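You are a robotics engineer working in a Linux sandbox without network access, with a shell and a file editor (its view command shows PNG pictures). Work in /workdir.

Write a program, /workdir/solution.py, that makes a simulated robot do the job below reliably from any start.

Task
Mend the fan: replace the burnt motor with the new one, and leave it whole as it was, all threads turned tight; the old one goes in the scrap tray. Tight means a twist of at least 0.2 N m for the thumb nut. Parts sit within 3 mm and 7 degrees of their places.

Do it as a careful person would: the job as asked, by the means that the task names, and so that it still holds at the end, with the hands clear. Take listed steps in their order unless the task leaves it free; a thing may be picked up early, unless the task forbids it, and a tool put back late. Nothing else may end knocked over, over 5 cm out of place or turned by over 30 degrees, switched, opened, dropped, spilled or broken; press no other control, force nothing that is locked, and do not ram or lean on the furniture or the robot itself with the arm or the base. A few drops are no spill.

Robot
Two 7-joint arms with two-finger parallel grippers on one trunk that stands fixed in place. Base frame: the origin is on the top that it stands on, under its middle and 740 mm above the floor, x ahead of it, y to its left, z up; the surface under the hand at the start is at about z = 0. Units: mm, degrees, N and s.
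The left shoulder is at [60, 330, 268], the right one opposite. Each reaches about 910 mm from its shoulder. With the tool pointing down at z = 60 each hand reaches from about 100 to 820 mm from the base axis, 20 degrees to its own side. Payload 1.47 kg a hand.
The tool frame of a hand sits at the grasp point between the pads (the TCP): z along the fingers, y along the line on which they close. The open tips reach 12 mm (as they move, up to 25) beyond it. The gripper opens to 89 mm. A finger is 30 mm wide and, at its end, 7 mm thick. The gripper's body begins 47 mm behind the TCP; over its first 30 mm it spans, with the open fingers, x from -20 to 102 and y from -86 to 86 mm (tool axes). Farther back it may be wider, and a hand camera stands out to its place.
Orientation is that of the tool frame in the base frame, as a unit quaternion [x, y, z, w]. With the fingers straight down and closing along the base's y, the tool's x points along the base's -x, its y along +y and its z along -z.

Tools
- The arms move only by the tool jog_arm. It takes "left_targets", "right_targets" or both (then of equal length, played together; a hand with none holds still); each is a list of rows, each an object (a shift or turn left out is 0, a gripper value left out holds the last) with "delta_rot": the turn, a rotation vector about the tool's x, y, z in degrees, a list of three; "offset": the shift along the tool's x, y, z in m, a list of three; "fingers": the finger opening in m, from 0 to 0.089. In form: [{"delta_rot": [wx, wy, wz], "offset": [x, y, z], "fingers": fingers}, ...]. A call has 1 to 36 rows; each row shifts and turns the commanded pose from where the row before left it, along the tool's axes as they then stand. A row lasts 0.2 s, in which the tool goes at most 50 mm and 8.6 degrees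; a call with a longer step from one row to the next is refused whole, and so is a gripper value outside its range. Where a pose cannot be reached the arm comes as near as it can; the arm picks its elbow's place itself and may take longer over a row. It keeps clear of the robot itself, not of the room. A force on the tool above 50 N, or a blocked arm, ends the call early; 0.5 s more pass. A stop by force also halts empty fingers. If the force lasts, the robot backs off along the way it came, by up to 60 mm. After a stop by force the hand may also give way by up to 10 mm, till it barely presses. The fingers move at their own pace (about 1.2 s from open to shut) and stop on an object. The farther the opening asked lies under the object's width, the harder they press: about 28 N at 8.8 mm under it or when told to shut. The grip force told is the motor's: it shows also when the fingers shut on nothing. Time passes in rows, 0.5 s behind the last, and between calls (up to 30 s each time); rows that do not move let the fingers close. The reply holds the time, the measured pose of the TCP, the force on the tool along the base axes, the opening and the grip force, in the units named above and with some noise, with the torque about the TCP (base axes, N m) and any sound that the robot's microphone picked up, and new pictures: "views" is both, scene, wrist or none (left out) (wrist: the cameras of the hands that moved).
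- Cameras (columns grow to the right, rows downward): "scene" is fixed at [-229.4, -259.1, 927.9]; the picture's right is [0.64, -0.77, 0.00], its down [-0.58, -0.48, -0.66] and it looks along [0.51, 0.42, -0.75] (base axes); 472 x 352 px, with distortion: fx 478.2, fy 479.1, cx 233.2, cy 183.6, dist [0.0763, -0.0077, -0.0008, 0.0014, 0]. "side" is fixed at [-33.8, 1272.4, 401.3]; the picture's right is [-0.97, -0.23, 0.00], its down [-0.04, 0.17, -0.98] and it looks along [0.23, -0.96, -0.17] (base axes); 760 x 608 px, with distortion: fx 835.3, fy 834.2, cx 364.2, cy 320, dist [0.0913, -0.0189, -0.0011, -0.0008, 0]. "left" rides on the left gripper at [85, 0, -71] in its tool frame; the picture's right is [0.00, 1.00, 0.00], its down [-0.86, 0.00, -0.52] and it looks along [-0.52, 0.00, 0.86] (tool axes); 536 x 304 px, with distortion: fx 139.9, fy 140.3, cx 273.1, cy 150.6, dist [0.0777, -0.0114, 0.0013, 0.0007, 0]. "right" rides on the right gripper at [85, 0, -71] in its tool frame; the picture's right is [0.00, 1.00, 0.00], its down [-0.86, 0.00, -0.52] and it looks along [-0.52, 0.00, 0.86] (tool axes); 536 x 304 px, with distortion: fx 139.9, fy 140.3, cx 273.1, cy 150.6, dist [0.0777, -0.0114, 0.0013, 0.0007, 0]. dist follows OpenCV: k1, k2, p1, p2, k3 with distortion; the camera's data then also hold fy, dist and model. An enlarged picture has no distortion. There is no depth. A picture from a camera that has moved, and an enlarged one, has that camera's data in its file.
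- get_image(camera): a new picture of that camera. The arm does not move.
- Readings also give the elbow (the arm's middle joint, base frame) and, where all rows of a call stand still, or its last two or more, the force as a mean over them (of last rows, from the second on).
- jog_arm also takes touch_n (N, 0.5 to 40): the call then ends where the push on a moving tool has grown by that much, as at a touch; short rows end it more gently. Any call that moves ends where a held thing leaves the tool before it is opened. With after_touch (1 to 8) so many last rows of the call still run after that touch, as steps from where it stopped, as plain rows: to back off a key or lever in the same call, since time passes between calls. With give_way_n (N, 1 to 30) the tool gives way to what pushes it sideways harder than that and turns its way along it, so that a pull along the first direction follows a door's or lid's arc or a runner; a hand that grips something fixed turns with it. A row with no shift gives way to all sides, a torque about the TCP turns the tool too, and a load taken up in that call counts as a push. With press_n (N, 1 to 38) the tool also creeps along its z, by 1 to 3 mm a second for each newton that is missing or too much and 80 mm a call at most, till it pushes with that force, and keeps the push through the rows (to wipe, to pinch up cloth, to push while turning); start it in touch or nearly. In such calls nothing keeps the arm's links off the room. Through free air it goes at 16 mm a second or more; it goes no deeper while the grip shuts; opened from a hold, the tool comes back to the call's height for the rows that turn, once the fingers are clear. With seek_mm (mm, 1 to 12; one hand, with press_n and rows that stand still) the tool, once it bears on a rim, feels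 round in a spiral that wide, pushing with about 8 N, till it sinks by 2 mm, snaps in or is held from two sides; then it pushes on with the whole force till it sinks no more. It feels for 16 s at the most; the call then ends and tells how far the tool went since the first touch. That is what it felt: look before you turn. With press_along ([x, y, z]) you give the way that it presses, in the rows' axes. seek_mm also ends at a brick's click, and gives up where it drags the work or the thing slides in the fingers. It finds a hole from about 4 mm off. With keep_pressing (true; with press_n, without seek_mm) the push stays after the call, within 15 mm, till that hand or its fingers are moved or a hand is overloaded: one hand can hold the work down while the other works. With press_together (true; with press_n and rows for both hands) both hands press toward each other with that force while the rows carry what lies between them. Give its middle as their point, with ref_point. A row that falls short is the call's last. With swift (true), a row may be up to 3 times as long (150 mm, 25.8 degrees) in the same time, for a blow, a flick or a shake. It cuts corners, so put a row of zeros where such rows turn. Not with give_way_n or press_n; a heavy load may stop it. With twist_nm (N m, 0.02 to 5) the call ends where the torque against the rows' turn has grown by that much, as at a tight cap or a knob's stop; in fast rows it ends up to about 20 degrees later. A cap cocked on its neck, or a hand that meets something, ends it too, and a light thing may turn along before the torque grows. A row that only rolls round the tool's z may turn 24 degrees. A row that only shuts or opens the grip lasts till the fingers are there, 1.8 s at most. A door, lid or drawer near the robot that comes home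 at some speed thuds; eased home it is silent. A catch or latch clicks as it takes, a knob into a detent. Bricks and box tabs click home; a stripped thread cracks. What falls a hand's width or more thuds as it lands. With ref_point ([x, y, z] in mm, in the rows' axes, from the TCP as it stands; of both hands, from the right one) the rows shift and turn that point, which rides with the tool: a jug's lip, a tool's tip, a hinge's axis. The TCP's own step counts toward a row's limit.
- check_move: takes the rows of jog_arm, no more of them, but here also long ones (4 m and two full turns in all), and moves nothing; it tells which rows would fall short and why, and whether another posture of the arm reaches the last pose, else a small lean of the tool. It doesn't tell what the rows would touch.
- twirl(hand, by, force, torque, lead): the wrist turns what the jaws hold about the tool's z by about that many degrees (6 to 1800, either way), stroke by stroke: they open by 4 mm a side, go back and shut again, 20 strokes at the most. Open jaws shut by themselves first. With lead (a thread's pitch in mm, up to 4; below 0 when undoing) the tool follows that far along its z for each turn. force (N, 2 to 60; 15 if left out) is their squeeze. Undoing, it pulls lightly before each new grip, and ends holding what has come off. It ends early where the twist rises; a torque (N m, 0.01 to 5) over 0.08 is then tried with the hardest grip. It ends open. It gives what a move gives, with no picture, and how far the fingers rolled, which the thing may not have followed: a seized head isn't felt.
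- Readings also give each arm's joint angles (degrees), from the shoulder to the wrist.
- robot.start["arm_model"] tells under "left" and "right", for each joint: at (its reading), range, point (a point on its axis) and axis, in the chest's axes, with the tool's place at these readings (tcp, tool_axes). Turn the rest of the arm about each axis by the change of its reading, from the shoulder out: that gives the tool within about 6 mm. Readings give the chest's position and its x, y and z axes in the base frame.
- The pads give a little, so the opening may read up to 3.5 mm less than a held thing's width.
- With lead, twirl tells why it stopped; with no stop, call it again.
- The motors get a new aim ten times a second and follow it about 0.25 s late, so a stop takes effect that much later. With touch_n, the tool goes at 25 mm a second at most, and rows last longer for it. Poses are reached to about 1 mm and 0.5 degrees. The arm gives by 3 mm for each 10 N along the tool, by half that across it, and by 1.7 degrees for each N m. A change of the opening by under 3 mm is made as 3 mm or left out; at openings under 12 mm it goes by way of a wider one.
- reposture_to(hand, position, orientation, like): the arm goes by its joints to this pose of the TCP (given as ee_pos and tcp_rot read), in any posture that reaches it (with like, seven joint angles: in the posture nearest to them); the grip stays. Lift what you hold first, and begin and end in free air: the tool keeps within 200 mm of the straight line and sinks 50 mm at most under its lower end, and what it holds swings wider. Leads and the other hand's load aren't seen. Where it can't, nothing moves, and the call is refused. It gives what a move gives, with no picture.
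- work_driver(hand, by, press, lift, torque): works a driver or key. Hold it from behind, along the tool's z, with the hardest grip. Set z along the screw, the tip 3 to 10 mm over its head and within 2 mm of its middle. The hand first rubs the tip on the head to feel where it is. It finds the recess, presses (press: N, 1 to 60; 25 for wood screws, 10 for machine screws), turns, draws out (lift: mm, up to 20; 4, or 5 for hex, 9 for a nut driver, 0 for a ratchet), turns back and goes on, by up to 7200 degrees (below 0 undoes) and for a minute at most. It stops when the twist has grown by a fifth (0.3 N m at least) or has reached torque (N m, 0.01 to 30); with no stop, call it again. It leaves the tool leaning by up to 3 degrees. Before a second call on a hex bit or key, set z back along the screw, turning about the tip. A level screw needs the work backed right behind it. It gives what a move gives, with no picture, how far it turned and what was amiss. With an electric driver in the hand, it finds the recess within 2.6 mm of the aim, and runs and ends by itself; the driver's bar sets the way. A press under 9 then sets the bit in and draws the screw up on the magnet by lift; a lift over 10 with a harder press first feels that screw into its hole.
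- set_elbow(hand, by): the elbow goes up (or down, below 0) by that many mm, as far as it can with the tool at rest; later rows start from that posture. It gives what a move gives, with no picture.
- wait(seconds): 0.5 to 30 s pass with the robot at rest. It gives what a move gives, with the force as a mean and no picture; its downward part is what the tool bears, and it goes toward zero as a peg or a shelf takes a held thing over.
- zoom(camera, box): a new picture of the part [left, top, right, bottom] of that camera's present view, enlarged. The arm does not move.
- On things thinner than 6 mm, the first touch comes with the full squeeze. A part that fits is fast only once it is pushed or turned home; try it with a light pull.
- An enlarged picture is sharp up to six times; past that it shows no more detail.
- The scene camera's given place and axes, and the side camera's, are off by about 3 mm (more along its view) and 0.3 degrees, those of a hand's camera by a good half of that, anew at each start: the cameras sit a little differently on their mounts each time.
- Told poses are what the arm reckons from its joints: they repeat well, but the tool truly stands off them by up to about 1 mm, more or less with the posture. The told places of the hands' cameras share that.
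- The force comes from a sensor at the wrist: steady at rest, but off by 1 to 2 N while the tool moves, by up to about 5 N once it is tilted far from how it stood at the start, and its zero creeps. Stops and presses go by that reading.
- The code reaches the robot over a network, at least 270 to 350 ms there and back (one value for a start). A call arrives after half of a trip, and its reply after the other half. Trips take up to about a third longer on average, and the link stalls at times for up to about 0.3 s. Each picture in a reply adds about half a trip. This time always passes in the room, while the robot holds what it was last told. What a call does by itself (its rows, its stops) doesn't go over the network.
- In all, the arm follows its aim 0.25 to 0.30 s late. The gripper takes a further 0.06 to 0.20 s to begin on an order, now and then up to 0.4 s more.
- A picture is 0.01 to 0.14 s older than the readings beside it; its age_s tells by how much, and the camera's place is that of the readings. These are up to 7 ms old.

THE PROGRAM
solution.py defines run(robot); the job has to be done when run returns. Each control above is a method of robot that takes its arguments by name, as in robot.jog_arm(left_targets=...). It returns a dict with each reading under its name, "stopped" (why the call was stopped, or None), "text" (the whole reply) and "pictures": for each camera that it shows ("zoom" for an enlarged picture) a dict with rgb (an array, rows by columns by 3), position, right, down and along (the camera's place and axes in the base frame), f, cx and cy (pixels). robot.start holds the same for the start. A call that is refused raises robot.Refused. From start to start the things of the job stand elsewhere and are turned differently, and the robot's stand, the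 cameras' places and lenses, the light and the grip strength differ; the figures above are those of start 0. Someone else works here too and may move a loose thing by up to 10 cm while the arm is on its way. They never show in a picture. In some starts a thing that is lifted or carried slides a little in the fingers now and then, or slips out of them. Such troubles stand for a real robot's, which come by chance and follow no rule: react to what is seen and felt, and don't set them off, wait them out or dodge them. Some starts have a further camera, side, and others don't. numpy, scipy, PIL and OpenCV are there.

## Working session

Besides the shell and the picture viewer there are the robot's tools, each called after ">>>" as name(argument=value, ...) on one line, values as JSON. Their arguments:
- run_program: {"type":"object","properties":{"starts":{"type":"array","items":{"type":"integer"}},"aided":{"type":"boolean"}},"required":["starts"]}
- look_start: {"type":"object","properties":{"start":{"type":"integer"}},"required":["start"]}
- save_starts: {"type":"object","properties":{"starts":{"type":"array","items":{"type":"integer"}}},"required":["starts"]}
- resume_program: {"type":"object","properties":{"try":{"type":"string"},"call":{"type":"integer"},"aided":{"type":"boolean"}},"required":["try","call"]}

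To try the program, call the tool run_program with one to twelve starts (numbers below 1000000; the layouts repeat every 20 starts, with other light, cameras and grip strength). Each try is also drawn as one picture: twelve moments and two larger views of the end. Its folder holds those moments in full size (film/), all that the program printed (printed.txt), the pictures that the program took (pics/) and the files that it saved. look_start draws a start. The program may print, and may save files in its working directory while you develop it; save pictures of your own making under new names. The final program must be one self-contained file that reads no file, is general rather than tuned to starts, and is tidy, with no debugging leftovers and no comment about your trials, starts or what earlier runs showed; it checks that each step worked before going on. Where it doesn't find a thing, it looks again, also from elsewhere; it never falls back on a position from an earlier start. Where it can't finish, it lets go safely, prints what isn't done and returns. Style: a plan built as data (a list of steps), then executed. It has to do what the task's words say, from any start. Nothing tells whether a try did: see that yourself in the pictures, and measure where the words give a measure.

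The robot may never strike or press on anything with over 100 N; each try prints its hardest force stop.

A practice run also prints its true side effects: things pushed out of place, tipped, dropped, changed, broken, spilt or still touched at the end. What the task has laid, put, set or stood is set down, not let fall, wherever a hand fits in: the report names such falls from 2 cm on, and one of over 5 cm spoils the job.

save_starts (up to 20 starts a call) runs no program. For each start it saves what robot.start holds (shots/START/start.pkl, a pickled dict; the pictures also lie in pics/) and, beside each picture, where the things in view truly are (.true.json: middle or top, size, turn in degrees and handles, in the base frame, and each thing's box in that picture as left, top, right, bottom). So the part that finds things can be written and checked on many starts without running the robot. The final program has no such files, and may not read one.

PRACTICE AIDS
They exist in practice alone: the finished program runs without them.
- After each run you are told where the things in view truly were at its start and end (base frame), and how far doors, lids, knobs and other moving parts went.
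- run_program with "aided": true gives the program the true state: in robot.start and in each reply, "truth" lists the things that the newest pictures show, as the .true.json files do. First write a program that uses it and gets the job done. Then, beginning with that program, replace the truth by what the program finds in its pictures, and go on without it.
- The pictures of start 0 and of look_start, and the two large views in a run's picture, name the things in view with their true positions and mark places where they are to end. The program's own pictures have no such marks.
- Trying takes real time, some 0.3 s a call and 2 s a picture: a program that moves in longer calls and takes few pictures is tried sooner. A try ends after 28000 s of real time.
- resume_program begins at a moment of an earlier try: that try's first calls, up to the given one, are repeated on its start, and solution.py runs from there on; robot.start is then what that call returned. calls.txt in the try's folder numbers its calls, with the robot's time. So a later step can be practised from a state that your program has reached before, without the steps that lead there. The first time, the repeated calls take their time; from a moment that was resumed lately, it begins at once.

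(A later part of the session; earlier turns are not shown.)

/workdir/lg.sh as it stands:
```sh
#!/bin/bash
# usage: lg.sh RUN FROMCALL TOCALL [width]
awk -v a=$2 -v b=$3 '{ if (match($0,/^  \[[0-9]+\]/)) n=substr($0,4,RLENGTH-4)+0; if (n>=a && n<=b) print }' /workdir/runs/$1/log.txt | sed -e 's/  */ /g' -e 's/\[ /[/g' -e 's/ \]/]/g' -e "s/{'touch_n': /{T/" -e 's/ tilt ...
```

```bash
cd /workdir && grep -n -i "grommet" dev/*.py | grep -v "^dev/dims\|^dev/harness" | cut -c1-220 | head -30
```

```text
dev/d2.py:2:T={'frame':'fan frame','guard':'fan guard','motor':'new motor','bmotor':'burnt motor','nut':'thumb nut','nut2':'thumb nut','grommet':'grommet','bridge':'motor bridge','wheel':'fan wheel'}
dev/d2.py:3:lst=[('014_start16/p046_seat','frame'),('014_start16/p023_burnt','frame bmotor'),('015_start16/p019_newin','frame motor'),('015_start16/p033_gin','frame grommet'),('015_start16/p048_bin','bridge'),
dev/d2.py:7:('014_start16/p019_grommet','grommet'),('013_start16/p027_side','grommet'),('013_start16/p020_bridge','bridge'),('013_start16/p022_bridge','bridge'),('015_start16/p040_bridgeheld','bridge'),
dev/e10.py:8:    b.truth('grommet', 'burnt motor')
dev/e10.py:10:    R.zoom(R.pos + [0, 0, -20], 4, 'grommetheld'); b.truth('grommet', 'burnt motor')
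dev/e10.py:14:    look(R, [230, -120, 10], 180, 70, 150, 6, 'grommet')
dev/e10.py:33:    b.truth('fan frame', 'grommet', 'burnt motor')
dev/e11.py:19:    # grommet
dev/e11.py:22:    R.zoom(R.pos + [0, 0, -20], 4, 'grommetheld'); b.truth('grommet')
dev/e11.py:25:    b.zoomfix('side', F+[0,0,45], 6, 'side'); b.truth('grommet', 'new motor')
dev/e11.py:27:    R.zoom(F + [0, 0, 45], 4, 'gin'); b.truth('grommet', 'new motor', 'fan frame')
dev/e11.py:35:    b.zoomfix('side', F+[0,0,45], 6, 'side'); b.truth('grommet', 'motor bridge')
dev/e11.py:37:    R.zoom(F + [0, 0, 45], 3, 'bin'); b.truth('grommet', 'new motor', 'fan frame', 'motor bridge')
dev/e9.py:10:    R.zoom(R.pos + [0, 0, -20], 2, 'bridgeheld'); b.truth('motor bridge', 'grommet', 'burnt motor')
dev/e9.py:19:    b.truth('fan frame', 'motor bridge', 'grommet', 'burnt motor')
dev/pm.py:10:def grommet(r,z1,rn,z2,rh):
dev/pm.py:25: 'grommet':(grommet,dict(r=12.4,z1=11,rn=9.6,z2=15,rh=7.3),1),
```

```bash
cd /workdir && cat dev/e11.py; cat runs/015_start16/printed.txt | cut -c1-220 | head -120
```

```text
def run(robot):
    b = Bot(robot); L, R = b.L, b.Rt
    F = np.array([180, 113.4, 0.]); a = 2.0
    R.dz(80)
    M = np.array([295, 269, 0.])
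    travel(R, M + [0, 0, 230], 130, fingers=58)
    R.zoom(M + [0, 0, 30], 4, 'new'); b.truth('new motor')
    R.go(M + [0, 0, 80]); R.go(M + [0, 0, 38], touch_n=4)
    R.grip(0)
    R.dz(190)
    R.zoom(R.pos + [0, 0, -10], 2, 'newheld'); b.truth('new motor')
    travel(R, F + [14, .5, 230], 180 + a)
    R.go(F + [14, .5, 70])
    b.zoomfix('side', F+[10,0,25], 6, 'side'); b.truth('new motor')
    R.go(F + [14, .5, 36], touch_n=6)
    b.zoomfix('side', F+[10,0,25], 6, 'side'); b.truth('new motor', 'fan frame')
    R.grip(58); R.dz(150)
    R.zoom(F + [10, 0, 35], 4, 'newin'); b.truth('new motor', 'fan frame')
    # grommet
    travel(R, [229, -120, 200], 180, fingers=36)
    R.go([229, -120, 26]); R.grip(0); R.dz(180)
    R.zoom(R.pos + [0, 0, -20], 4, 'grommetheld'); b.truth('grommet')
    travel(R, F + [0, 0, 220], 180)
    R.go(F + [0, 0, 125]); R.go(F + [0, 0, 58], touch_n=6)
    b.zoomfix('side', F+[0,0,45], 6, 'side'); b.truth('grommet', 'new motor')
    R.grip(36); R.dz(150)
    R.zoom(F + [0, 0, 45], 4, 'gin'); b.truth('grommet', 'new motor', 'fan frame')
    # bridge
    travel(R, [370, -110, 200], 90, fingers=46)
    R.zoom([370, -110, 10], 3, 'bridge'); b.truth('motor bridge')
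    R.go([370, -110, 31]); R.grip(0); R.dz(180)
    R.zoom(R.pos + [0, 0, -20], 2, 'bridgeheld'); b.truth('motor bridge')
    travel(R, F + [0, 0, 220], 90 + a)
    R.go(F + [0, 0, 125]); R.go(F + [0, 0, 62], touch_n=6)
    b.zoomfix('side', F+[0,0,45], 6, 'side'); b.truth('grommet', 'motor bridge')
    R.grip(46); R.dz(150)
    R.zoom(F + [0, 0, 45], 3, 'bin'); b.truth('grommet', 'new motor', 'fan frame', 'motor bridge')
[1] go [157.05 113.64 250.77] None None {} t=692.2 right pos=[156.9 113.2 250.8] yaw=-179.9 tilt=0.0 F=[-0.5  0.1 -0.3] T=[ 0.   -0.08  0.  ] w=57.6 gf=0.1 j=[ 69  -4   9 118   1  66  77] el=[  64 -298  564] 
[2] travel [295. 269. 230.] 130 0.0 like [ 69.  36.   0.  66.  -0.  78. 119.] t=694.3 right pos=[295.6 269.  229.6] yaw=129.9 tilt=-0.2 F=[-0.2  0.1 -0.2] T=[-0.02 -0.02  0.01] w=57.6 gf=0.1 j=[ 69  37   0  65   0  78 11
[3] grip 58 t=695.8 right pos=[295.  269.1 229.8] yaw=129.9 tilt=-0.2 F=[-0.3  0.1 -0.1] T=[-0.01 -0.03  0.  ] w=57.6 gf=0.0 j=[ 69  36   0  66   0  78 118] el=[ 139 -129  472] 
   truth new motor [295.0, 269.0, 41.0] -140.0 0 [0.0, 82.0]
[5] go [295. 269.  80.] None None {} t=698.1 right pos=[294.8 269.   79.6] yaw=129.9 tilt=-0.2 F=[-0.4  0.3 -0.2] T=[-0.05 -0.05  0.  ] w=57.6 gf=0.0 j=[ 69  43   0  80   0  57 118] el=[ 147 -109  447] 
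[6] go [295. 269.  38.] None None {'touch_n': 4} t=700.7 right pos=[294.9 269.1  38.2] yaw=129.9 tilt=-0.2 F=[-0.2  0.4  0.3] T=[-0.05 -0.03  0.  ] w=57.6 gf=0.1 j=[ 69  46   0  81   0  52 118] el=[151 -99 432] 
[7] grip 0 t=702.8 right pos=[294.9 269.1  38.2] yaw=129.9 tilt=-0.2 F=[0.  0.9 0.2] T=[-0.04 -0.1   0.03] w=46.0 gf=28.1 j=[ 69  46   0  81   0  52 118] el=[151 -99 432] 
[8] go [295. 269. 228.] None None {} t=704.8 right pos=[294.6 268.8 228.7] yaw=130.1 tilt=0.0 F=[ 0.   0.2 -2.5] T=[-0.01  0.01  0.01] w=46.0 gf=28.0 j=[ 69  36   0  66   0  78 118] el=[ 139 -129  473] 
   truth new motor [295.0, 268.0, 231.0] -140.0 0 [190.0, 273.0]
[10] travel [194.  113.9 230. ] 182.0 0.0 like [ 73.  -1.   0. 118.  -0.  63.  71.] t=707.5 right pos=[193.7 113.6 229.6] yaw=-177.9 tilt=-0.1 F=[-0.4  0.3 -2.9] T=[-0.04 -0.04  0.  ] w=46.0 gf=27.5 j=[ 65  -1   8 118   
[11] go [194.  113.9  70. ] None None {} t=709.1 right pos=[194.4 114.5  70.1] yaw=-178.1 tilt=0.1 F=[-0.2  0.3 -3. ] T=[-0.05 -0.01  0.  ] w=46.0 gf=27.7 j=[ 71  13   2 129  -1  38  72] el=[  96 -218  541] 
   truth new motor [195.0, 114.0, 73.0] -88.0 0 [31.0, 114.0]
[14] go [194.  113.9  36. ] None None {'touch_n': 6} t=712.3 right pos=[193.7 113.8  43.9] yaw=-178.1 tilt=-0.0 F=[-0.5  0.  -2.3] T=[-0.02 -0.03  0.  ] w=46.0 gf=27.6 j=[ 71  17   2 130  -1  34  72] el=[ 102 -202  534] 
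   truth new motor [194.0, 114.0, 47.0] -88.0 0 [6.0, 88.0]
   truth fan frame [180.0, 113.0, 53.0] -88.0 0 [0.0, 106.0]
[17] grip 58 t=715.0 right pos=[193.6 113.9  43.8] yaw=-178.1 tilt=-0.0 F=[-0.4  0.2 -0.1] T=[-0.02 -0.05  0.  ] w=57.6 gf=0.1 j=[ 71  17   2 130  -1  34  72] el=[ 102 -202  534] 
[18] go [193.66 113.87 193.83] None None {} t=716.7 right pos=[194.1 113.3 194.7] yaw=-178.1 tilt=0.1 F=[-0.5  0.5  0.1] T=[-0.07 -0.07  0.  ] w=57.6 gf=0.1 j=[ 69   1   4 122   0  57  71] el=[  77 -276  560] 
   truth new motor [194.0, 114.0, 47.0] -88.0 0 [6.0, 88.0]
   truth fan frame [180.0, 113.0, 53.0] -88.0 0 [0.0, 106.0]
[20] travel [ 229 -120  200] 180 0.0 like [ 29. -43.  20. 155.  15.  66.  38.] t=719.2 right pos=[ 228.9 -120.3  200.4] yaw=179.9 tilt=0.1 F=[-0.4  0.3  0.3] T=[-0.04 -0.05  0.  ] w=57.6 gf=0.2 j=[ 29 -43  20 156  15  66
[21] grip 36 t=721.0 right pos=[ 229.2 -120.3  200. ] yaw=179.9 tilt=0.1 F=[-0.2  0.1 -0.1] T=[-0.02 -0.02  0.  ] w=35.5 gf=0.1 j=[ 29 -43  20 156  15  66  38] el=[ -91 -392  517] 
[22] go [ 229. -120.   26.] None None {} t=723.0 right pos=[ 228.9 -119.7   25.9] yaw=179.9 tilt=-0.1 F=[-0.5  0.1 -0.2] T=[-0.02 -0.06  0.01] w=35.5 gf=0.1 j=[ 25 -11  31 169  16  22  40] el=[  37 -311  564] 
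[23] grip 0 t=725.0 right pos=[ 229.  -119.5   26.2] yaw=179.9 tilt=0.1 F=[-0.3  0.4  0.3] T=[-0.03 -0.04  0.  ] w=13.7 gf=28.0 j=[ 25 -12  31 169  16  21  40] el=[  36 -312  564] 
[24] go [ 229. -120.  206.] None None {} t=726.9 right pos=[ 229.1 -120.3  205.9] yaw=179.9 tilt=-0.0 F=[ 0.2  0.5 -0.2] T=[-0.06  0.02 -0.01] w=13.7 gf=27.9 j=[ 28 -43  20 155  15  67  37] el=[ -94 -391  515] 
   truth grommet [230.0, -120.0, 187.0] -90.0 0 [180.0, 195.0]
[26] travel [180.  113.4 220. ] 180 0.0 like [ 75.  -1.   0. 120.  -0.  61.  75.] t=729.5 right pos=[180.1 114.3 219.8] yaw=-180.0 tilt=0.0 F=[-0.3  0.1  0.1] T=[-0.01 -0.04  0.  ] w=13.7 gf=27.8 j=[ 71  -1   4 120   0  
[27] go [180.  113.4 125. ] None None {} t=731.0 right pos=[180.3 113.6 125.4] yaw=-180.0 tilt=0.0 F=[-0.1  0.2 -0.1] T=[-0.02 -0.01  0.  ] w=13.7 gf=27.9 j=[ 70   6   5 128  -1  46  75] el=[  84 -251  554] 
[28] go [180.  113.4  58. ] None None {'touch_n': 6} t=734.7 right pos=[180.1 113.9  64.1] yaw=-180.0 tilt=0.0 F=[-0.1  0.2  0.2] T=[-0.02 -0.01  0.  ] w=24.8 gf=28.1 j=[ 70  13   5 130  -2  36  76] el=[  97 -217  541] s
   truth new motor [194.0, 114.0, 47.0] -88.0 0 [6.0, 88.0]
   truth grommet [181.0, 113.0, 45.0] -90.0 0 [38.0, 53.0]
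[31] grip 36 t=737.6 right pos=[180.  113.7  64.1] yaw=-180.0 tilt=0.0 F=[-0.2  0.2 -0.2] T=[-0.02 -0.03  0.  ] w=36.0 gf=0.1 j=[ 70  13   5 130  -2  36  76] el=[  97 -217  541] 
[32] go [180.03 113.67 214.16] None None {} t=739.3 right pos=[179.8 113.4 214.3] yaw=-180.0 tilt=0.0 F=[-0.3  0.2 -0.4] T=[-0.02 -0.04  0.  ] w=36.0 gf=0.1 j=[ 68  -1   7 121   0  60  75] el=[  72 -285  562] 
   truth new motor [194.0, 114.0, 47.0] -88.0 0 [6.0, 88.0]
   truth grommet [181.0, 113.0, 45.0] -90.0 0 [38.0, 53.0]
   truth fan frame [180.0, 113.0, 53.0] -88.0 0 [0.0, 106.0]
[34] travel [ 370 -110  200] 90 0.0 like [ 35. -15.   0. 138.  -0.  58. 125.] t=742.0 right pos=[ 369.9 -110.1  199.8] yaw=90.2 tilt=-0.0 F=[-0.3  0.6 -0.1] T=[-0.09 -0.05  0.  ] w=36.0 gf=0.1 j=[ 34 -15   1 138   1  58 
[35] grip 46 t=743.9 right pos=[ 369.9 -110.   199.8] yaw=89.8 tilt=0.0 F=[-0.5  0.4 -0.1] T=[-0.06 -0.07  0.  ] w=46.0 gf=0.0 j=[ 34 -15   1 138   0  58 125] el=[  38 -343  565] 
   truth motor bridge [370.0, -110.0, 6.0] -90.0 0 [0.0, 12.0]
[37] go [ 370. -110.   31.] None None {} t=746.3 right pos=[ 370.3 -109.7   31.1] yaw=89.7 tilt=0.2 F=[-0.1  0.4 -0.1] T=[-0.05 -0.02  0.  ] w=46.0 gf=0.0 j=[ 33   7   3 147   0  26 126] el=[ 132 -281  553] 
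[38] grip 0 t=748.4 right pos=[ 370.1 -110.    31. ] yaw=90.2 tilt=-0.0 F=[-0.1  0.2 -0.2] T=[-0.02 -0.06 -0.01] w=34.0 gf=27.5 j=[ 33   7   3 148   0  26 126] el=[ 131 -281  553] 
[39] go [ 370. -110.  211.] None None {} t=750.2 right pos=[ 369.2 -110.5  210.9] yaw=90.2 tilt=0.1 F=[-0.3  0.2 -0.6] T=[-0.02 -0.04 -0.01] w=34.0 gf=27.8 j=[ 32 -16   4 136   1  60 124] el=[  32 -343  564] 
   truth motor bridge [370.0, -110.0, 186.0] -90.0 0 [180.0, 192.0]
[41] travel [180.  113.4 220. ] 92.0 0.0 like [ 75.  -1.   0. 120.  -0.  62. 163.] t=752.7 right pos=[179.6 114.5 219.7] yaw=91.9 tilt=0.0 F=[-0.5  0.4 -1.4] T=[-0.05 -0.07  0.  ] w=34.0 gf=27.7 j=[ 70  -1   4 120   0  6
[42] go [180.  113.4 125. ] None None {} t=754.2 right pos=[179.9 113.6 125.2] yaw=91.8 tilt=-0.2 F=[-0.4  0.2 -0.9] T=[-0.03 -0.05  0.  ] w=34.0 gf=27.9 j=[ 70   6   5 128  -1  46 164] el=[  84 -251  554] 
[43] go [180.  113.4  62. ] None None {'touch_n': 6} t=757.6 right pos=[180.4 113.7  70.6] yaw=91.8 tilt=0.0 F=[-0.3  0.3  0. ] T=[ 0.05 -0.04  0.  ] w=34.0 gf=28.0 j=[ 69  12   5 130  -2  37 164] el=[  96 -221  543] sto
   truth grommet [181.0, 113.0, 45.0] -90.0 0 [38.0, 53.0]
   truth motor bridge [180.0, 114.0, 46.0] -88.0 0 [40.0, 52.0]
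[46] grip 46 t=760.5 right pos=[180.4 113.7  70.6] yaw=91.8 tilt=0.0 F=[-0.3  0.  -0.1] T=[ 0.   -0.04  0.  ] w=46.4 gf=0.1 j=[ 69  12   5 130  -2  37 164] el=[  96 -221  543] 
[47] go [180.44 113.7  220.63] None None {} t=762.1 right pos=[179.7 112.7 221. ] yaw=91.9 tilt=-0.2 F=[ 0.2  0.3 -0.5] T=[-0.04  0.05  0.01] w=46.4 gf=0.1 j=[ 68  -2   7 120   0  62 163] el=[  71 -287  562] 
   truth new motor [194.0, 114.0, 47.0] -88.0 0 [6.0, 88.0]
   truth grommet [181.0, 113.0, 45.0] -90.0 0 [38.0, 53.0]
   truth motor bridge [180.0, 114.0, 46.0] -88.0 0 [40.0, 52.0]
   truth fan frame [180.0, 113.0, 53.0] -88.0 0 [0.0, 106.0]
```

```bash
cd /workdir && ./lg.sh 021_start16 160 182 170; ./lg.sh 021_start16 203 308 170
```

```text
 [161] t=647 r repo {'LIKE': [75, -1, 0, 122, 0, 59, -105]} p=[177.9 111.7 204.8] y180 l0.2 F=[-0.1 0.3 -0.3] w=46.4 g=0.0 j=[68 -1 8 122 0 59 -105] 
 [162] t=648 r jog_2 [0.0368] p=[178.5 111.3 205.3] y-180 l0.3 F=[-0.3 0.2 -0.1] w=36.4 g=0.1 j=[67 -1 8 122 0 59 -105] 
 fit confirm #163 frame s=0.92 like=0.94 [178.4 111.1 -0.] y-0.1 d=[0. 0.2 0.] [-0. -0. 0.1] ERR [-0.6 0.1 -0.] -0.1
 [165] t=651 r jog_3 p=[178.9 111.4 90.2] y180 l0.3 F=[-0.3 0.5 -0.2] w=36.4 g=0.1 j=[73 10 2 130 0 40 -105] 
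 [166] t=653 r jog_7 {T6} p=[178.5 111.2 65.] y180 l0.3 F=[-0.2 0.4 0.1] w=36.4 g=0.0 j=[72 13 2 131 -1 36 -105] 
 [167] t=654 r jog_1 p=[178.6 111.4 65.2] y180 l0.3 F=[-0.2 0.3 0.1] w=36.4 g=0.0 j=[72 13 2 131 -1 36 -105] 
 [168] t=656 r jog_2 [0.019] p=[178.5 111.4 65.2] y180 l0.3 F=[-0.2 0.4 0.2] w=24.8 g=16.3 j=[72 13 2 131 -1 36 -105] 
 [169] t=661 r jog_21 {T9} p=[178.7 111.1 115.9] y-180 l0.2 F=[-0.3 0.5 -0.3] w=24.8 g=16.1 j=[72 7 3 129 0 44 -105] 
 [170] t=663 r jog_5 {T12} p=[178.6 111.4 128.] y-180 l0.2 F=[-0.2 0.2 -0.3] w=24.8 g=16.4 j=[72 5 3 128 0 46 -105] 
 [171] t=665 r jog_4 p=[179.1 110.6 206.1] y-180 l0.3 F=[-0.1 0.4 -0.4] w=24.8 g=16.4 j=[71 -1 4 122 0 59 -105] 
 [172] t=667 r repo p=[340. -6.8 204.9] y-180 l0.3 F=[-0.3 0.2 -0.1] w=24.8 g=16.3 j=[48 -6 1 128 0 59 -131] 
 [176] t=672 r jog_6 p=[340.6 -7.4 72.] y-180 l0.2 F=[-0.4 0.3 0.] w=24.8 g=16.1 j=[47 7 2 137 0 36 -131] 
 [177] t=674 r jog_7 {T4} p=[341. -7.7 39.5] y180 l0.3 F=[-0.3 0.5 0.] w=24.8 g=15.8 j=[47 12 2 138 -1 30 -131] 
 [178] t=677 r jog_12 {T2.5} p=[341. -7.9 27.1] y180 l0.3 F=[-0.4 0.3 0.3] w=24.8 g=16.2 j=[47 14 2 138 -1 28 -131] @10 TOUCH 
 [179] t=678 r jog_2 [0.0368] p=[341. -7.8 27.] y180 l0.3 F=[-0.4 0.4 -0.1] w=36.0 g=0.0 j=[47 14 2 138 -1 28 -131] 
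 [180] t=680 r jog_5 {T12} p=[341.2 -8.3 39.2] y180 l0.2 F=[-0.2 0.3 0.1] w=36.0 g=0.1 j=[47 12 2 138 -1 30 -131] 
 [181] t=683 r jog_9 p=[340.1 -7.7 205.3] y-180 l0.1 F=[-0.3 0.7 0.4] w=36.0 g=0.1 j=[45 -7 4 128 1 59 -132] 
 fit confirm #182 grommet s=0.88 like=1.00 [341.1 -7.1 0.] y0.0 d=[0.2 0.8 0.] [0. 0. 0.] ERR [-0.9 0.9 0.] 0.0
== scrap ['burnt motor'] call 182 real 1134 cpu 14
 [203] t=726 r jog_8 p=[262.3 -251.1 204.8] y0 l19.8 F=[-0.4 0.3 0.] w=57.6 g=0.0 j=[15 -33 0 149 5 83 14] 
== put_in ['new motor'] call 203 real 1182 cpu 16
 [204] t=728 r repo {'LIKE': [42, 1, 0, 110, 3, 78, -24]} p=[380.5 -26.6 252.9] y66 l10.0 F=[-0.2 0.3 -0.2] w=57.6 g=0.1 j=[38 2 4 110 2 79 -24] 
 [205] t=731 r repo p=[297.1 266.2 205.3] y130 l0.2 F=[-0.2 0.3 -0.1] w=57.6 g=0.0 j=[67 36 2 70 -1 74 -62] 
 fit confirm #206 new motor s=0.82 like=0.90 [286.1 279. 0.] y-49.7 d=[-1.2 1.9 0.] [0. 0. -0.1] ERR [0.1 -0.8 0.] 0.3
 [207] t=734 r jog_3 p=[295.3 269.1 124.6] y130 l0.2 F=[-0.1 0.4 0.2] w=57.6 g=0.1 j=[67 40 3 78 -2 63 -61] 
 fit confirm #208 new motor s=0.83 like=0.81 [286.7 278.9 0.] y-50.0 d=[0.6 -0.1 0.] [0. 0. -0.3] ERR [0.7 -0.8 0.] 0.0
 [210] t=736 r jog_1 p=[295.2 268.5 113.6] y130 l0.2 F=[-0.2 0.1 0.] w=57.6 g=0.0 j=[67 40 3 79 -2 61 -60] 
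 [211] t=740 r jog_19 {T6} p=[295.6 268.7 39.5] y130 l0.2 F=[-0.2 0.2 -0.2] w=57.6 g=0.0 j=[66 46 3 81 -2 52 -60] 
 [212] t=741 r jog_1 p=[295.6 268.7 39.7] y130 l0.2 F=[-0.2 0.2 -0.1] w=57.6 g=0.0 j=[66 46 3 81 -2 52 -60] 
 [213] t=742 r jog_1 p=[295.7 267.8 38.] y130 l0.3 F=[-0.4 0.3 -0.2] w=57.6 g=0.1 j=[66 47 3 81 -3 53 -60] 
 [214] t=744 r jog_2 [0.0] p=[295.7 268. 37.9] y130 l0.3 F=[-0.5 0.2 0.] w=46.0 g=28.0 j=[66 47 3 81 -3 53 -60] 
 [215] t=746 r jog_5 {T12} p=[296.1 267.9 49.2] y130 l0.3 F=[-0.3 0.3 -3.2] w=46.0 g=27.4 j=[66 46 3 80 -3 54 -60] 
 [216] t=749 r jog_8 p=[295.6 268.4 204.2] y130 l0.5 F=[-0.2 0.3 -3.4] w=46.0 g=27.7 j=[67 37 3 69 -2 75 -61] 
 [217] t=751 r repo p=[192.6 110.3 204.7] y180 l0.2 F=[-0.2 0.3 -3.1] w=46.0 g=27.9 j=[72 0 1 121 0 59 -107] 
 fit confirm #218 frame s=0.96 like=0.62 [178.2 110.8 -0.] y-0.1 d=[-0.4 0. 0.] [0. 0. -0.] ERR [-0.8 -0.2 -0.] -0.1
 fit check_grip #219 new motor s=0.82 like=0.23 [179.3 111.4 166.5] y0.1 l0.4 d=[-0.8 1.1 0.1] [0.1 -0.5 0.3] ERR [1.3 0.4 -0.5] 0.1
 fit check_grip #219 new motor s=0.82 like=0.18 [176.5 111.7 168.1] y-0.0 l2.6 d=[2. 1.4 -1.5] [0.5 2.5 0.2] ERR [-1.5 0.7 1.1] -0.0
 [221] t=754 r jog_4 p=[192.3 109.5 66.2] y180 l0.5 F=[0. 0.2 -3.2] w=46.0 g=27.1 j=[74 13 -1 130 1 37 -107] 
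 [222] t=758 r jog_13 {T4} p=[192.4 110. 49.4] y180 l0.5 F=[0.7 0.5 -2.8] w=46.0 g=27.5 j=[74 15 0 131 1 34 -107] @12 TOUCH 
 [223] t=760 r jog_5 {T12} p=[191.3 109.9 61.9] y180 l0.5 F=[-0.2 0.3 -3.2] w=46.0 g=27.8 j=[74 14 0 131 1 36 -107] 
 [224] t=762 r jog_8 p=[192.3 110. 204.] y180 l0.5 F=[-0.2 0.1 -3.3] w=46.0 g=28.1 j=[72 0 1 122 0 59 -107] 
 fit confirm #225 frame s=0.95 like=0.61 [178. 110.6 -0.] y-0.1 d=[-0.2 -0.2 0.] [0. 0. -0.] ERR [-1. 0.6 -0.] -0.1
 fit check_grip #226 new motor s=0.85 like=0.17 [178.9 110.2 165.9] y-0.2 d=[-0.1 -1. 0.] [-0. -0. -0.3] ERR [1.9 1.2 0.9] -0.2 tilt 1
 fit check_grip #226 new motor s=0.84 like=0.16 [178.7 110.2 166.2] y-0.2 d=[0.2 -1. -0.3] [-0.1 0.1 -0.3] ERR [1.7 1.2 1.2] -0.2 tilt 1
 [228] t=765 r jog_4 p=[191.5 110.2 64.6] y180 l0.6 F=[-0.3 0.2 -3.1] w=46.0 g=27.7 j=[70 13 3 130 0 37 -106] 
 [229] t=766 r jog_1 p=[191.3 110.9 66.1] y180 l0.7 F=[-0.1 0.2 -3.2] w=46.0 g=27.7 j=[70 13 3 130 0 37 -106] 
 [230] t=769 r jog_13 {T4} p=[191.8 110.3 49.6] y180 l0.6 F=[1.8 0.1 -2.2] w=46.0 g=27.6 j=[73 16 0 130 1 35 -107] @11 TOUCH 
 [231] t=771 r jog_5 {T12} p=[190.8 110.2 62.1] y180 l0.7 F=[-0.3 0.2 -3.4] w=46.0 g=28.0 j=[73 14 0 130 1 37 -107] 
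 [232] t=774 r jog_8 p=[191.5 109.3 204.] y180 l0.6 F=[-0.1 0. -3.4] w=46.0 g=27.6 j=[71 0 2 122 0 59 -107] 
 fit confirm #233 frame s=0.96 like=0.64 [177.8 110.3 -0.] y-0.1 d=[-0.3 -0.2 0.] [-0. -0. 0.] ERR [-1.2 0.3 -0.] -0.1
 fit check_grip #234 new motor s=0.84 like=0.20 [178.2 110. 165.9] y-0.3 d=[-0.2 0.6 -0.] [0.1 -0.1 -0.] ERR [1.2 1. -0.1] -0.3 tilt 1
 fit check_grip #234 new motor s=0.89 like=0.18 [176.6 109.9 167.5] y-0.2 l1.0 d=[1.5 0.5 -1.6] [0.1 0.9 0.] ERR [-0.4 0.9 1.5] -0.2 tilt 1
 [236] t=777 r jog_4 p=[192.2 109.7 65.2] y180 l0.6 F=[-0.1 0.4 -3.] w=46.0 g=27.5 j=[70 13 4 130 0 36 -107] 
 [237] t=779 r jog_1 p=[192.1 108.4 64.8] y180 l0.7 F=[-0.2 0.3 -3.2] w=46.0 g=27.5 j=[70 13 3 130 0 37 -106] 
 [238] t=781 r jog_1 p=[191.8 111.1 66.6] y-180 l0.7 F=[-0.3 0.2 -3.2] w=46.0 g=28.0 j=[70 13 4 130 0 37 -107] 
 [239] t=784 r jog_13 {T4} p=[192.1 110.7 49.3] y-180 l0.7 F=[0.3 0.4 -2.7] w=46.0 g=27.4 j=[73 15 0 130 1 34 -108] @12 TOUCH 
 [240] t=786 r jog_5 {T12} p=[191.5 111.1 61.5] y-180 l0.7 F=[-0.3 0.4 -3.3] w=46.0 g=27.3 j=[72 14 1 130 1 36 -108] 
 [241] t=788 r jog_8 p=[192.5 110.1 204.4] y-180 l0.7 F=[-0.3 0.4 -3.3] w=46.0 g=27.7 j=[71 0 2 121 1 59 -108] 
 fit confirm #242 frame s=0.97 like=0.64 [177.8 110.8 -0.] y-0.1 d=[0. 0.4 0.] [-0. -0. 0.] ERR [-1.2 0.8 -0.] -0.1
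 fit check_grip #243 new motor s=0.85 like=0.22 [179.3 110.9 166.4] y0.4 d=[-0.1 0.1 -0.] [0. 0.1 0.2] ERR [1.3 0.9 0.4] 0.4 tilt 1
 fit check_grip #243 new motor s=0.86 like=0.22 [178.6 110.9 167.1] y0.4 l0.7 d=[0.6 0.1 -0.7] [-0. 0.6 0.1] ERR [0.6 0.9 1.1] 0.4 tilt 1
 [245] t=792 r jog_4 p=[190.5 110. 65.5] y180 l0.7 F=[-0.2 0.2 -3.3] w=46.0 g=27.4 j=[69 13 4 130 0 37 -106] 
 [246] t=793 r jog_1 p=[189.4 109.9 66.3] y180 l0.8 F=[-0.1 0.5 -3.2] w=46.0 g=27.4 j=[70 13 4 130 0 37 -106] 
 [247] t=796 r jog_13 {T4} p=[189.5 110. 51.3] y180 l0.8 F=[-0.5 0. -2.5] w=46.0 g=27.8 j=[73 15 1 130 1 35 -107] @10 TOUCH 
 [248] t=798 r jog_4 {T12} p=[189.5 109.8 63.7] y180 l0.8 F=[-0.1 0.1 -2.9] w=46.0 g=27.5 j=[72 14 1 130 1 37 -107] 
 [249] t=800 r jog_8 p=[189.5 109.7 204.6] y180 l0.8 F=[-0.2 0.3 -3.1] w=46.0 g=27.6 j=[71 0 3 121 1 60 -107] 
 fit confirm #250 frame s=0.96 like=0.71 [177.6 110.6 -0.] y-0.1 d=[-0.2 -0.2 0.] [-0. -0. 0.] ERR [-1.4 0.6 -0.] -0.1
 fit check_grip #251 new motor s=0.83 like=0.16 [175.5 110.2 166.6] y-0.1 l0.6 d=[0.8 -0. -0.] [-0. 0.4 -0.1] ERR [0.5 0.2 0.6] -0.1 tilt 1
 fit check_grip #251 new motor s=0.88 like=0.16 [174. 110.2 167.8] y-0.2 l1.6 d=[2.3 -0. -1.2] [-0.1 1.4 -0.2] ERR [-1. 0.2 1.8] -0.2 tilt 1
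 [253] t=803 r jog_4 p=[191.6 111.3 65.6] y180 l0.4 F=[0.3 0.3 -3.1] w=46.0 g=27.5 j=[69 13 4 130 -1 37 -106] 
 [254] t=804 r jog_1 p=[190.7 111.3 66.4] y180 l0.5 F=[0. 0.4 -3.] w=46.0 g=27.1 j=[70 13 4 130 -2 37 -105] 
 [255] t=806 r jog_1 p=[191.2 110.1 65.6] y180 l0.3 F=[0. 0.6 -2.8] w=46.0 g=27.7 j=[69 13 4 130 -1 37 -106] 
 [256] t=809 r jog_13 {T4} p=[192.2 110.5 48.4] y180 l0.3 F=[2. 0.8 -3.] w=46.0 g=27.9 j=[72 16 1 131 0 34 -107] @12 TOUCH 
 [257] t=811 r jog_5 {T12} p=[191.5 110.7 61.2] y180 l0.5 F=[0.1 0.7 -3.] w=46.0 g=27.7 j=[72 14 1 130 0 36 -107] 
 [258] t=813 r jog_8 p=[191.2 109.6 204.6] y180 l0.5 F=[0. 0.1 -2.9] w=46.0 g=27.4 j=[70 0 3 121 0 59 -107] 
 fit confirm #259 frame s=0.96 like=0.61 [177.1 110.7 -0.] y-0.1 d=[-0.5 0.1 0.] [0. 0. -0.] ERR [-0.9 0.7 -0.] -0.1
 fit check_grip #260 new motor s=0.82 like=0.20 [178.7 110.6 166.6] y-0.1 d=[-1.3 0.2 -0.] [0. -0.4 0.] ERR [1.7 0.6 -0.4] -0.1 tilt 1
 fit check_grip #260 new motor s=0.83 like=0.17 [178.1 110.6 167.3] y-0.2 d=[-0.7 0.3 -0.7] [0.1 -0.1 -0.1] ERR [1.1 0.6 0.3] -0.2 tilt 1
 [262] t=816 r jog_4 p=[189.2 108.5 65.5] y180 l0.5 F=[-0.2 0.3 -2.9] w=46.0 g=27.9 j=[69 13 4 131 -1 36 -106] 
 [263] t=818 r jog_1 p=[190. 109.3 65.8] y180 l0.9 F=[-0.2 0.6 -3.1] w=46.0 g=27.8 j=[69 13 4 130 0 37 -106] 
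 [264] t=820 r jog_13 {T4} p=[189.7 108.2 51.3] y180 l0.9 F=[-0.1 0.2 -2.5] w=46.0 g=27.8 j=[72 15 1 131 1 35 -107] @11 TOUCH 
 [265] t=822 r jog_5 {T12} p=[189.5 108.7 62.8] y180 l0.9 F=[-0.3 0.3 -3.1] w=46.0 g=26.6 j=[72 13 1 130 1 36 -107] 
 [266] t=825 r jog_8 p=[189.4 108.2 204.1] y180 l0.9 F=[-0.1 0.3 -3.2] w=46.0 g=27.3 j=[70 -1 3 122 1 59 -107] 
!! Beginning a step again: the new motor does not go into its place
 [267] t=826 r jog_1 p=[189.4 110.3 203.9] y-180 l0.5 F=[-0.2 0.4 -3.1] w=46.0 g=27.2 j=[70 0 3 122 0 59 -107] 
 fit confirm #268 frame s=0.95 like=0.65 [176.9 110.4 -0.] y-0.1 d=[-0.2 -0.3 0.] [-0. -0. 0.] ERR [-1.1 0.4 -0.] -0.1
 fit check_grip #269 new motor s=0.82 like=0.20 [176. 110.7 165.9] y0.4 d=[0.8 -0.5 -0.] [-0. 0.1 0.] ERR [1. 0.7 -0.1] 0.4 tilt 1
 fit check_grip #269 new motor s=0.85 like=0.20 [175.2 110.8 166.6] y0.3 l0.7 d=[1.6 -0.4 -0.7] [0.1 0.8 -0.1] ERR [0.2 0.8 0.6] 0.3 tilt 1
 [271] t=829 r jog_4 p=[190.4 110.5 65.3] y-180 l0.3 F=[-0.3 0.6 -2.6] w=46.0 g=27.4 j=[69 13 5 130 -1 37 -106] 
 [272] t=830 r jog_1 p=[190.3 110. 65.2] y180 l0.5 F=[-0.3 0.6 -3.] w=46.0 g=27.3 j=[69 13 4 130 -1 37 -106] 
 [273] t=831 r jog_1 p=[190.2 109.7 66.4] y180 l0.5 F=[-0.2 0.6 -3.2] w=46.0 g=27.9 j=[69 13 4 130 -1 37 -106] 
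 [274] t=834 r jog_13 {T4} p=[190.4 109.5 50.] y180 l0.4 F=[1. 0.8 -1.9] w=46.0 g=27.6 j=[72 15 1 131 0 34 -106] @11 TOUCH 
 [275] t=836 r jog_5 {T12} p=[190. 109.4 62.7] y180 l0.5 F=[-0.1 0.1 -3.1] w=46.0 g=27.7 j=[72 13 2 131 0 36 -106] 
 [276] t=839 r jog_8 p=[190.3 109.7 204.6] y180 l0.5 F=[-0.3 0.5 -3.5] w=46.0 g=27.5 j=[70 0 3 121 0 59 -107] 
 fit confirm #277 frame s=0.96 like=0.62 [177. 110.3 -0.] y-0.1 d=[0. -0.1 0.] [0. 0. -0.] ERR [-1. 0.3 -0.] -0.1
 fit check_grip #278 new motor s=0.82 like=0.21 [177.4 110.5 166.6] y-0.2 d=[-0.5 0.3 0.] [-0. -0.2 -0.] ERR [1.4 0.5 0.6] -0.2 tilt 1
 fit check_grip #278 new motor s=0.87 like=0.18 [176.1 110.5 167.8] y-0.3 l0.8 d=[0.9 0.3 -1.2] [-0. 0.8 -0.1] ERR [0.1 0.5 1.8] -0.3 tilt 1
 [280] t=842 r jog_4 p=[189.8 109.7 65.2] y180 l0.5 F=[-0.1 0.5 -2.8] w=46.0 g=27.8 j=[69 13 5 130 -1 37 -106] 
 [281] t=844 r jog_1 p=[189.8 109.5 66.4] y180 l1.0 F=[-0.1 0.5 -3.1] w=46.0 g=27.3 j=[68 13 5 130 0 37 -106] 
 [282] t=847 r jog_13 {T4} p=[191. 109.8 49.2] y180 l0.9 F=[1.3 1.1 -2.6] w=46.0 g=27.3 j=[72 15 1 130 1 35 -107] @12 TOUCH 
 [283] t=848 r jog_5 {T12} p=[190.7 109.7 61.7] y180 l1.1 F=[0. 0.3 -3.] w=46.0 g=27.3 j=[72 14 2 130 1 36 -107] 
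 [284] t=851 r jog_8 p=[189.7 109.8 205.] y180 l1.1 F=[0. 0.4 -3.2] w=46.0 g=27.5 j=[70 0 3 121 1 60 -107] 
 fit confirm #285 frame s=0.95 like=0.73 [176.3 110.3 -0.] y-0.1 d=[-0.6 -0. 0.] [0. 0. -0.] ERR [-0.7 0.3 -0.] -0.1
 fit check_grip #286 new motor s=0.83 like=0.17 [175.6 110.6 167.2] y-0.2 l0.7 d=[0.9 0.1 -0.] [0. 0.3 -0.] ERR [0.6 0.6 1.2] -0.2 tilt 1
 fit check_grip #286 new motor s=0.87 like=0.17 [174.3 110.5 168.3] y-0.3 l1.6 d=[2.2 -0. -1.2] [-0.1 1.2 -0.] ERR [-0.7 0.5 2.3] -0.3 tilt 1
 [288] t=854 r jog_4 p=[190.3 110. 65.4] y180 l0.7 F=[-0.3 0.4 -3.] w=46.0 g=27.9 j=[69 13 5 130 -1 37 -106] 
 [289] t=855 r jog_1 p=[191.2 109.4 66.1] y180 l0.4 F=[-0.2 0.4 -3.2] w=46.0 g=28.0 j=[69 13 4 130 -2 37 -105] 
 [290] t=859 r jog_13 {T4} p=[191.1 109.7 43.9] y180 l0.3 F=[1.1 0.9 -1.8] w=46.0 g=26.9 j=[72 16 1 131 -1 34 -106] @13 TOUCH 
 [291] t=861 r jog_2 [0.058] p=[191.1 109.7 43.9] y180 l0.3 F=[-0.1 0.6 0.2] w=57.6 g=0.1 j=[72 16 1 131 -1 34 -106] 
 [292] t=862 r jog_5 {T12} p=[191. 109.4 55.6] y180 l0.3 F=[-0.2 0.2 -0.2] w=57.6 g=0.0 j=[72 14 2 131 -1 35 -106] 
 [293] t=865 r jog_8 p=[191. 108.6 204.9] y180 l0.3 F=[-0.1 0.5 -0.1] w=57.6 g=0.0 j=[70 -1 3 122 0 59 -106] 
 fit confirm #294 frame s=0.97 like=0.94 [176.3 110.2 -0.] y-0.2 d=[-0.1 -0.1 0.] [0. 0. -0.] ERR [-0.7 0.2 -0.] -0.2
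 fit sits #295 new motor s=0.88 like=0.00 [174.4 110.3 8.6] y-0.2 l2.9 d=[-1.9 0.2 2.6] [0.2 2.8 -0.1] ERR [-1.6 0.3 2.6] -0.2
== put_in ['grommet'] call 295 real 1384 cpu 21
 [296] t=869 r repo p=[341.5 -7.8 204.9] y-180 l0.4 F=[0.1 0.6 -0.3] w=57.6 g=0.0 j=[49 -6 0 128 0 58 -132] 
 [297] t=870 r jog_2 [0.0368] p=[341.5 -6.7 204.9] y-180 l0.3 F=[0. 0.6 -0.1] w=36.4 g=0.0 j=[49 -6 0 128 0 58 -131] 
 fit confirm #298 grommet s=0.88 like=1.00 [341.2 -7.3 0.] y0.0 d=[0.2 -0.1 0.] [0. 0. 0.] ERR [-0.8 0.7 0.] 0.0
 [299] t=873 r jog_3 p=[341.5 -7.1 124.9] y-180 l0.3 F=[-0.3 0.3 0.1] w=36.4 g=0.1 j=[48 1 0 135 0 45 -131] 
 fit confirm #300 grommet s=0.89 like=1.00 [341.3 -7.1 0.] y0.0 d=[0. 0.2 0.] [0. 0. 0.] ERR [-0.7 0.9 0.] 0.0
 [302] t=875 r jog_2 p=[341.2 -6.9 51.5] y-180 l0.2 F=[-0.1 0.6 -0.1] w=36.4 g=0.0 j=[48 10 1 137 0 32 -131] 
 [303] t=877 r jog_7 {T6} p=[341.5 -6.7 27.4] y-180 l0.3 F=[-0.2 0.6 0.] w=36.4 g=0.2 j=[48 14 1 138 0 28 -131] 
 [304] t=878 r jog_1 p=[342. -6.9 27.3] y-180 l0.3 F=[-0.1 0.4 -0.1] w=36.4 g=0.0 j=[48 14 1 138 0 28 -131] 
 [305] t=880 r jog_2 [0.019] p=[341.9 -6.9 27.3] y-180 l0.3 F=[-0.2 0.3 0.1] w=19.9 g=4.0 j=[48 14 1 138 0 28 -131] 
 [306] t=882 r jog_4 {T12} p=[341.3 -6.9 39.5] y-180 l0.3 F=[0. 0.4 -0.2] w=19.9 g=3.4 j=[47 12 2 138 0 30 -131] 
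 [307] t=884 r jog_9 p=[341.3 -7.4 206.1] y-180 l0.3 F=[-0.3 0.6 -0.3] w=19.9 g=2.8 j=[46 -6 3 128 1 58 -132] 
!! Beginning a step again: the grommet slipped out of the fingers
 fit confirm #308 frame s=1.00 like=0.50 [176.3 110.7 -0.] y-0.2 d=[0. 0.6 0.] [0. 0. -0.] ERR [-0.7 0.7 -0.] -0.2
 fit sits #309 grommet s=0.00 like=0.00 [176.3 110.7 38.] y-0.2 d=[0. 0. 0.] [0. 0. 0.] ERR [-165.7 117.7 -141.] -0.2
 fit confirm #310 grommet s=0.00 like=0.00 [339.9 -6.9 0.] y0.0 d=[-1.4 0.5 0.] [0. 0. 0.] ERR [-1.1 0.1 -179.] 0.0
 search ['GROMMET'] [(0.23, [281.0, -165.0], 0), (0.23, [227.0, -165.0], 0), (0.22, [241.0, -165.0], 0)]
 fit confirm #312 grommet s=0.29 like=0.44 [290.1 -181. 0.] y0.0 d=[8.8 -15.6 0.] [0. 0. 0.] ERR [-51.9 -174. -179.] 0.0
 fit confirm #313 grommet s=0.19 like=0.30 [228.4 -178.3 0.] y0.0 d=[1.1 -12.9 0.] [0. 0. 0.] ERR [-113.6 -171.3 -179.] 0.0
 fit confirm #314 grommet s=0.18 like=0.30 [251.8 -178.7 0.] y0.0 d=[10.5 -13.3 0.] [0. 0. 0.] ERR [-90.2 -171.7 -179.] 0.0
```

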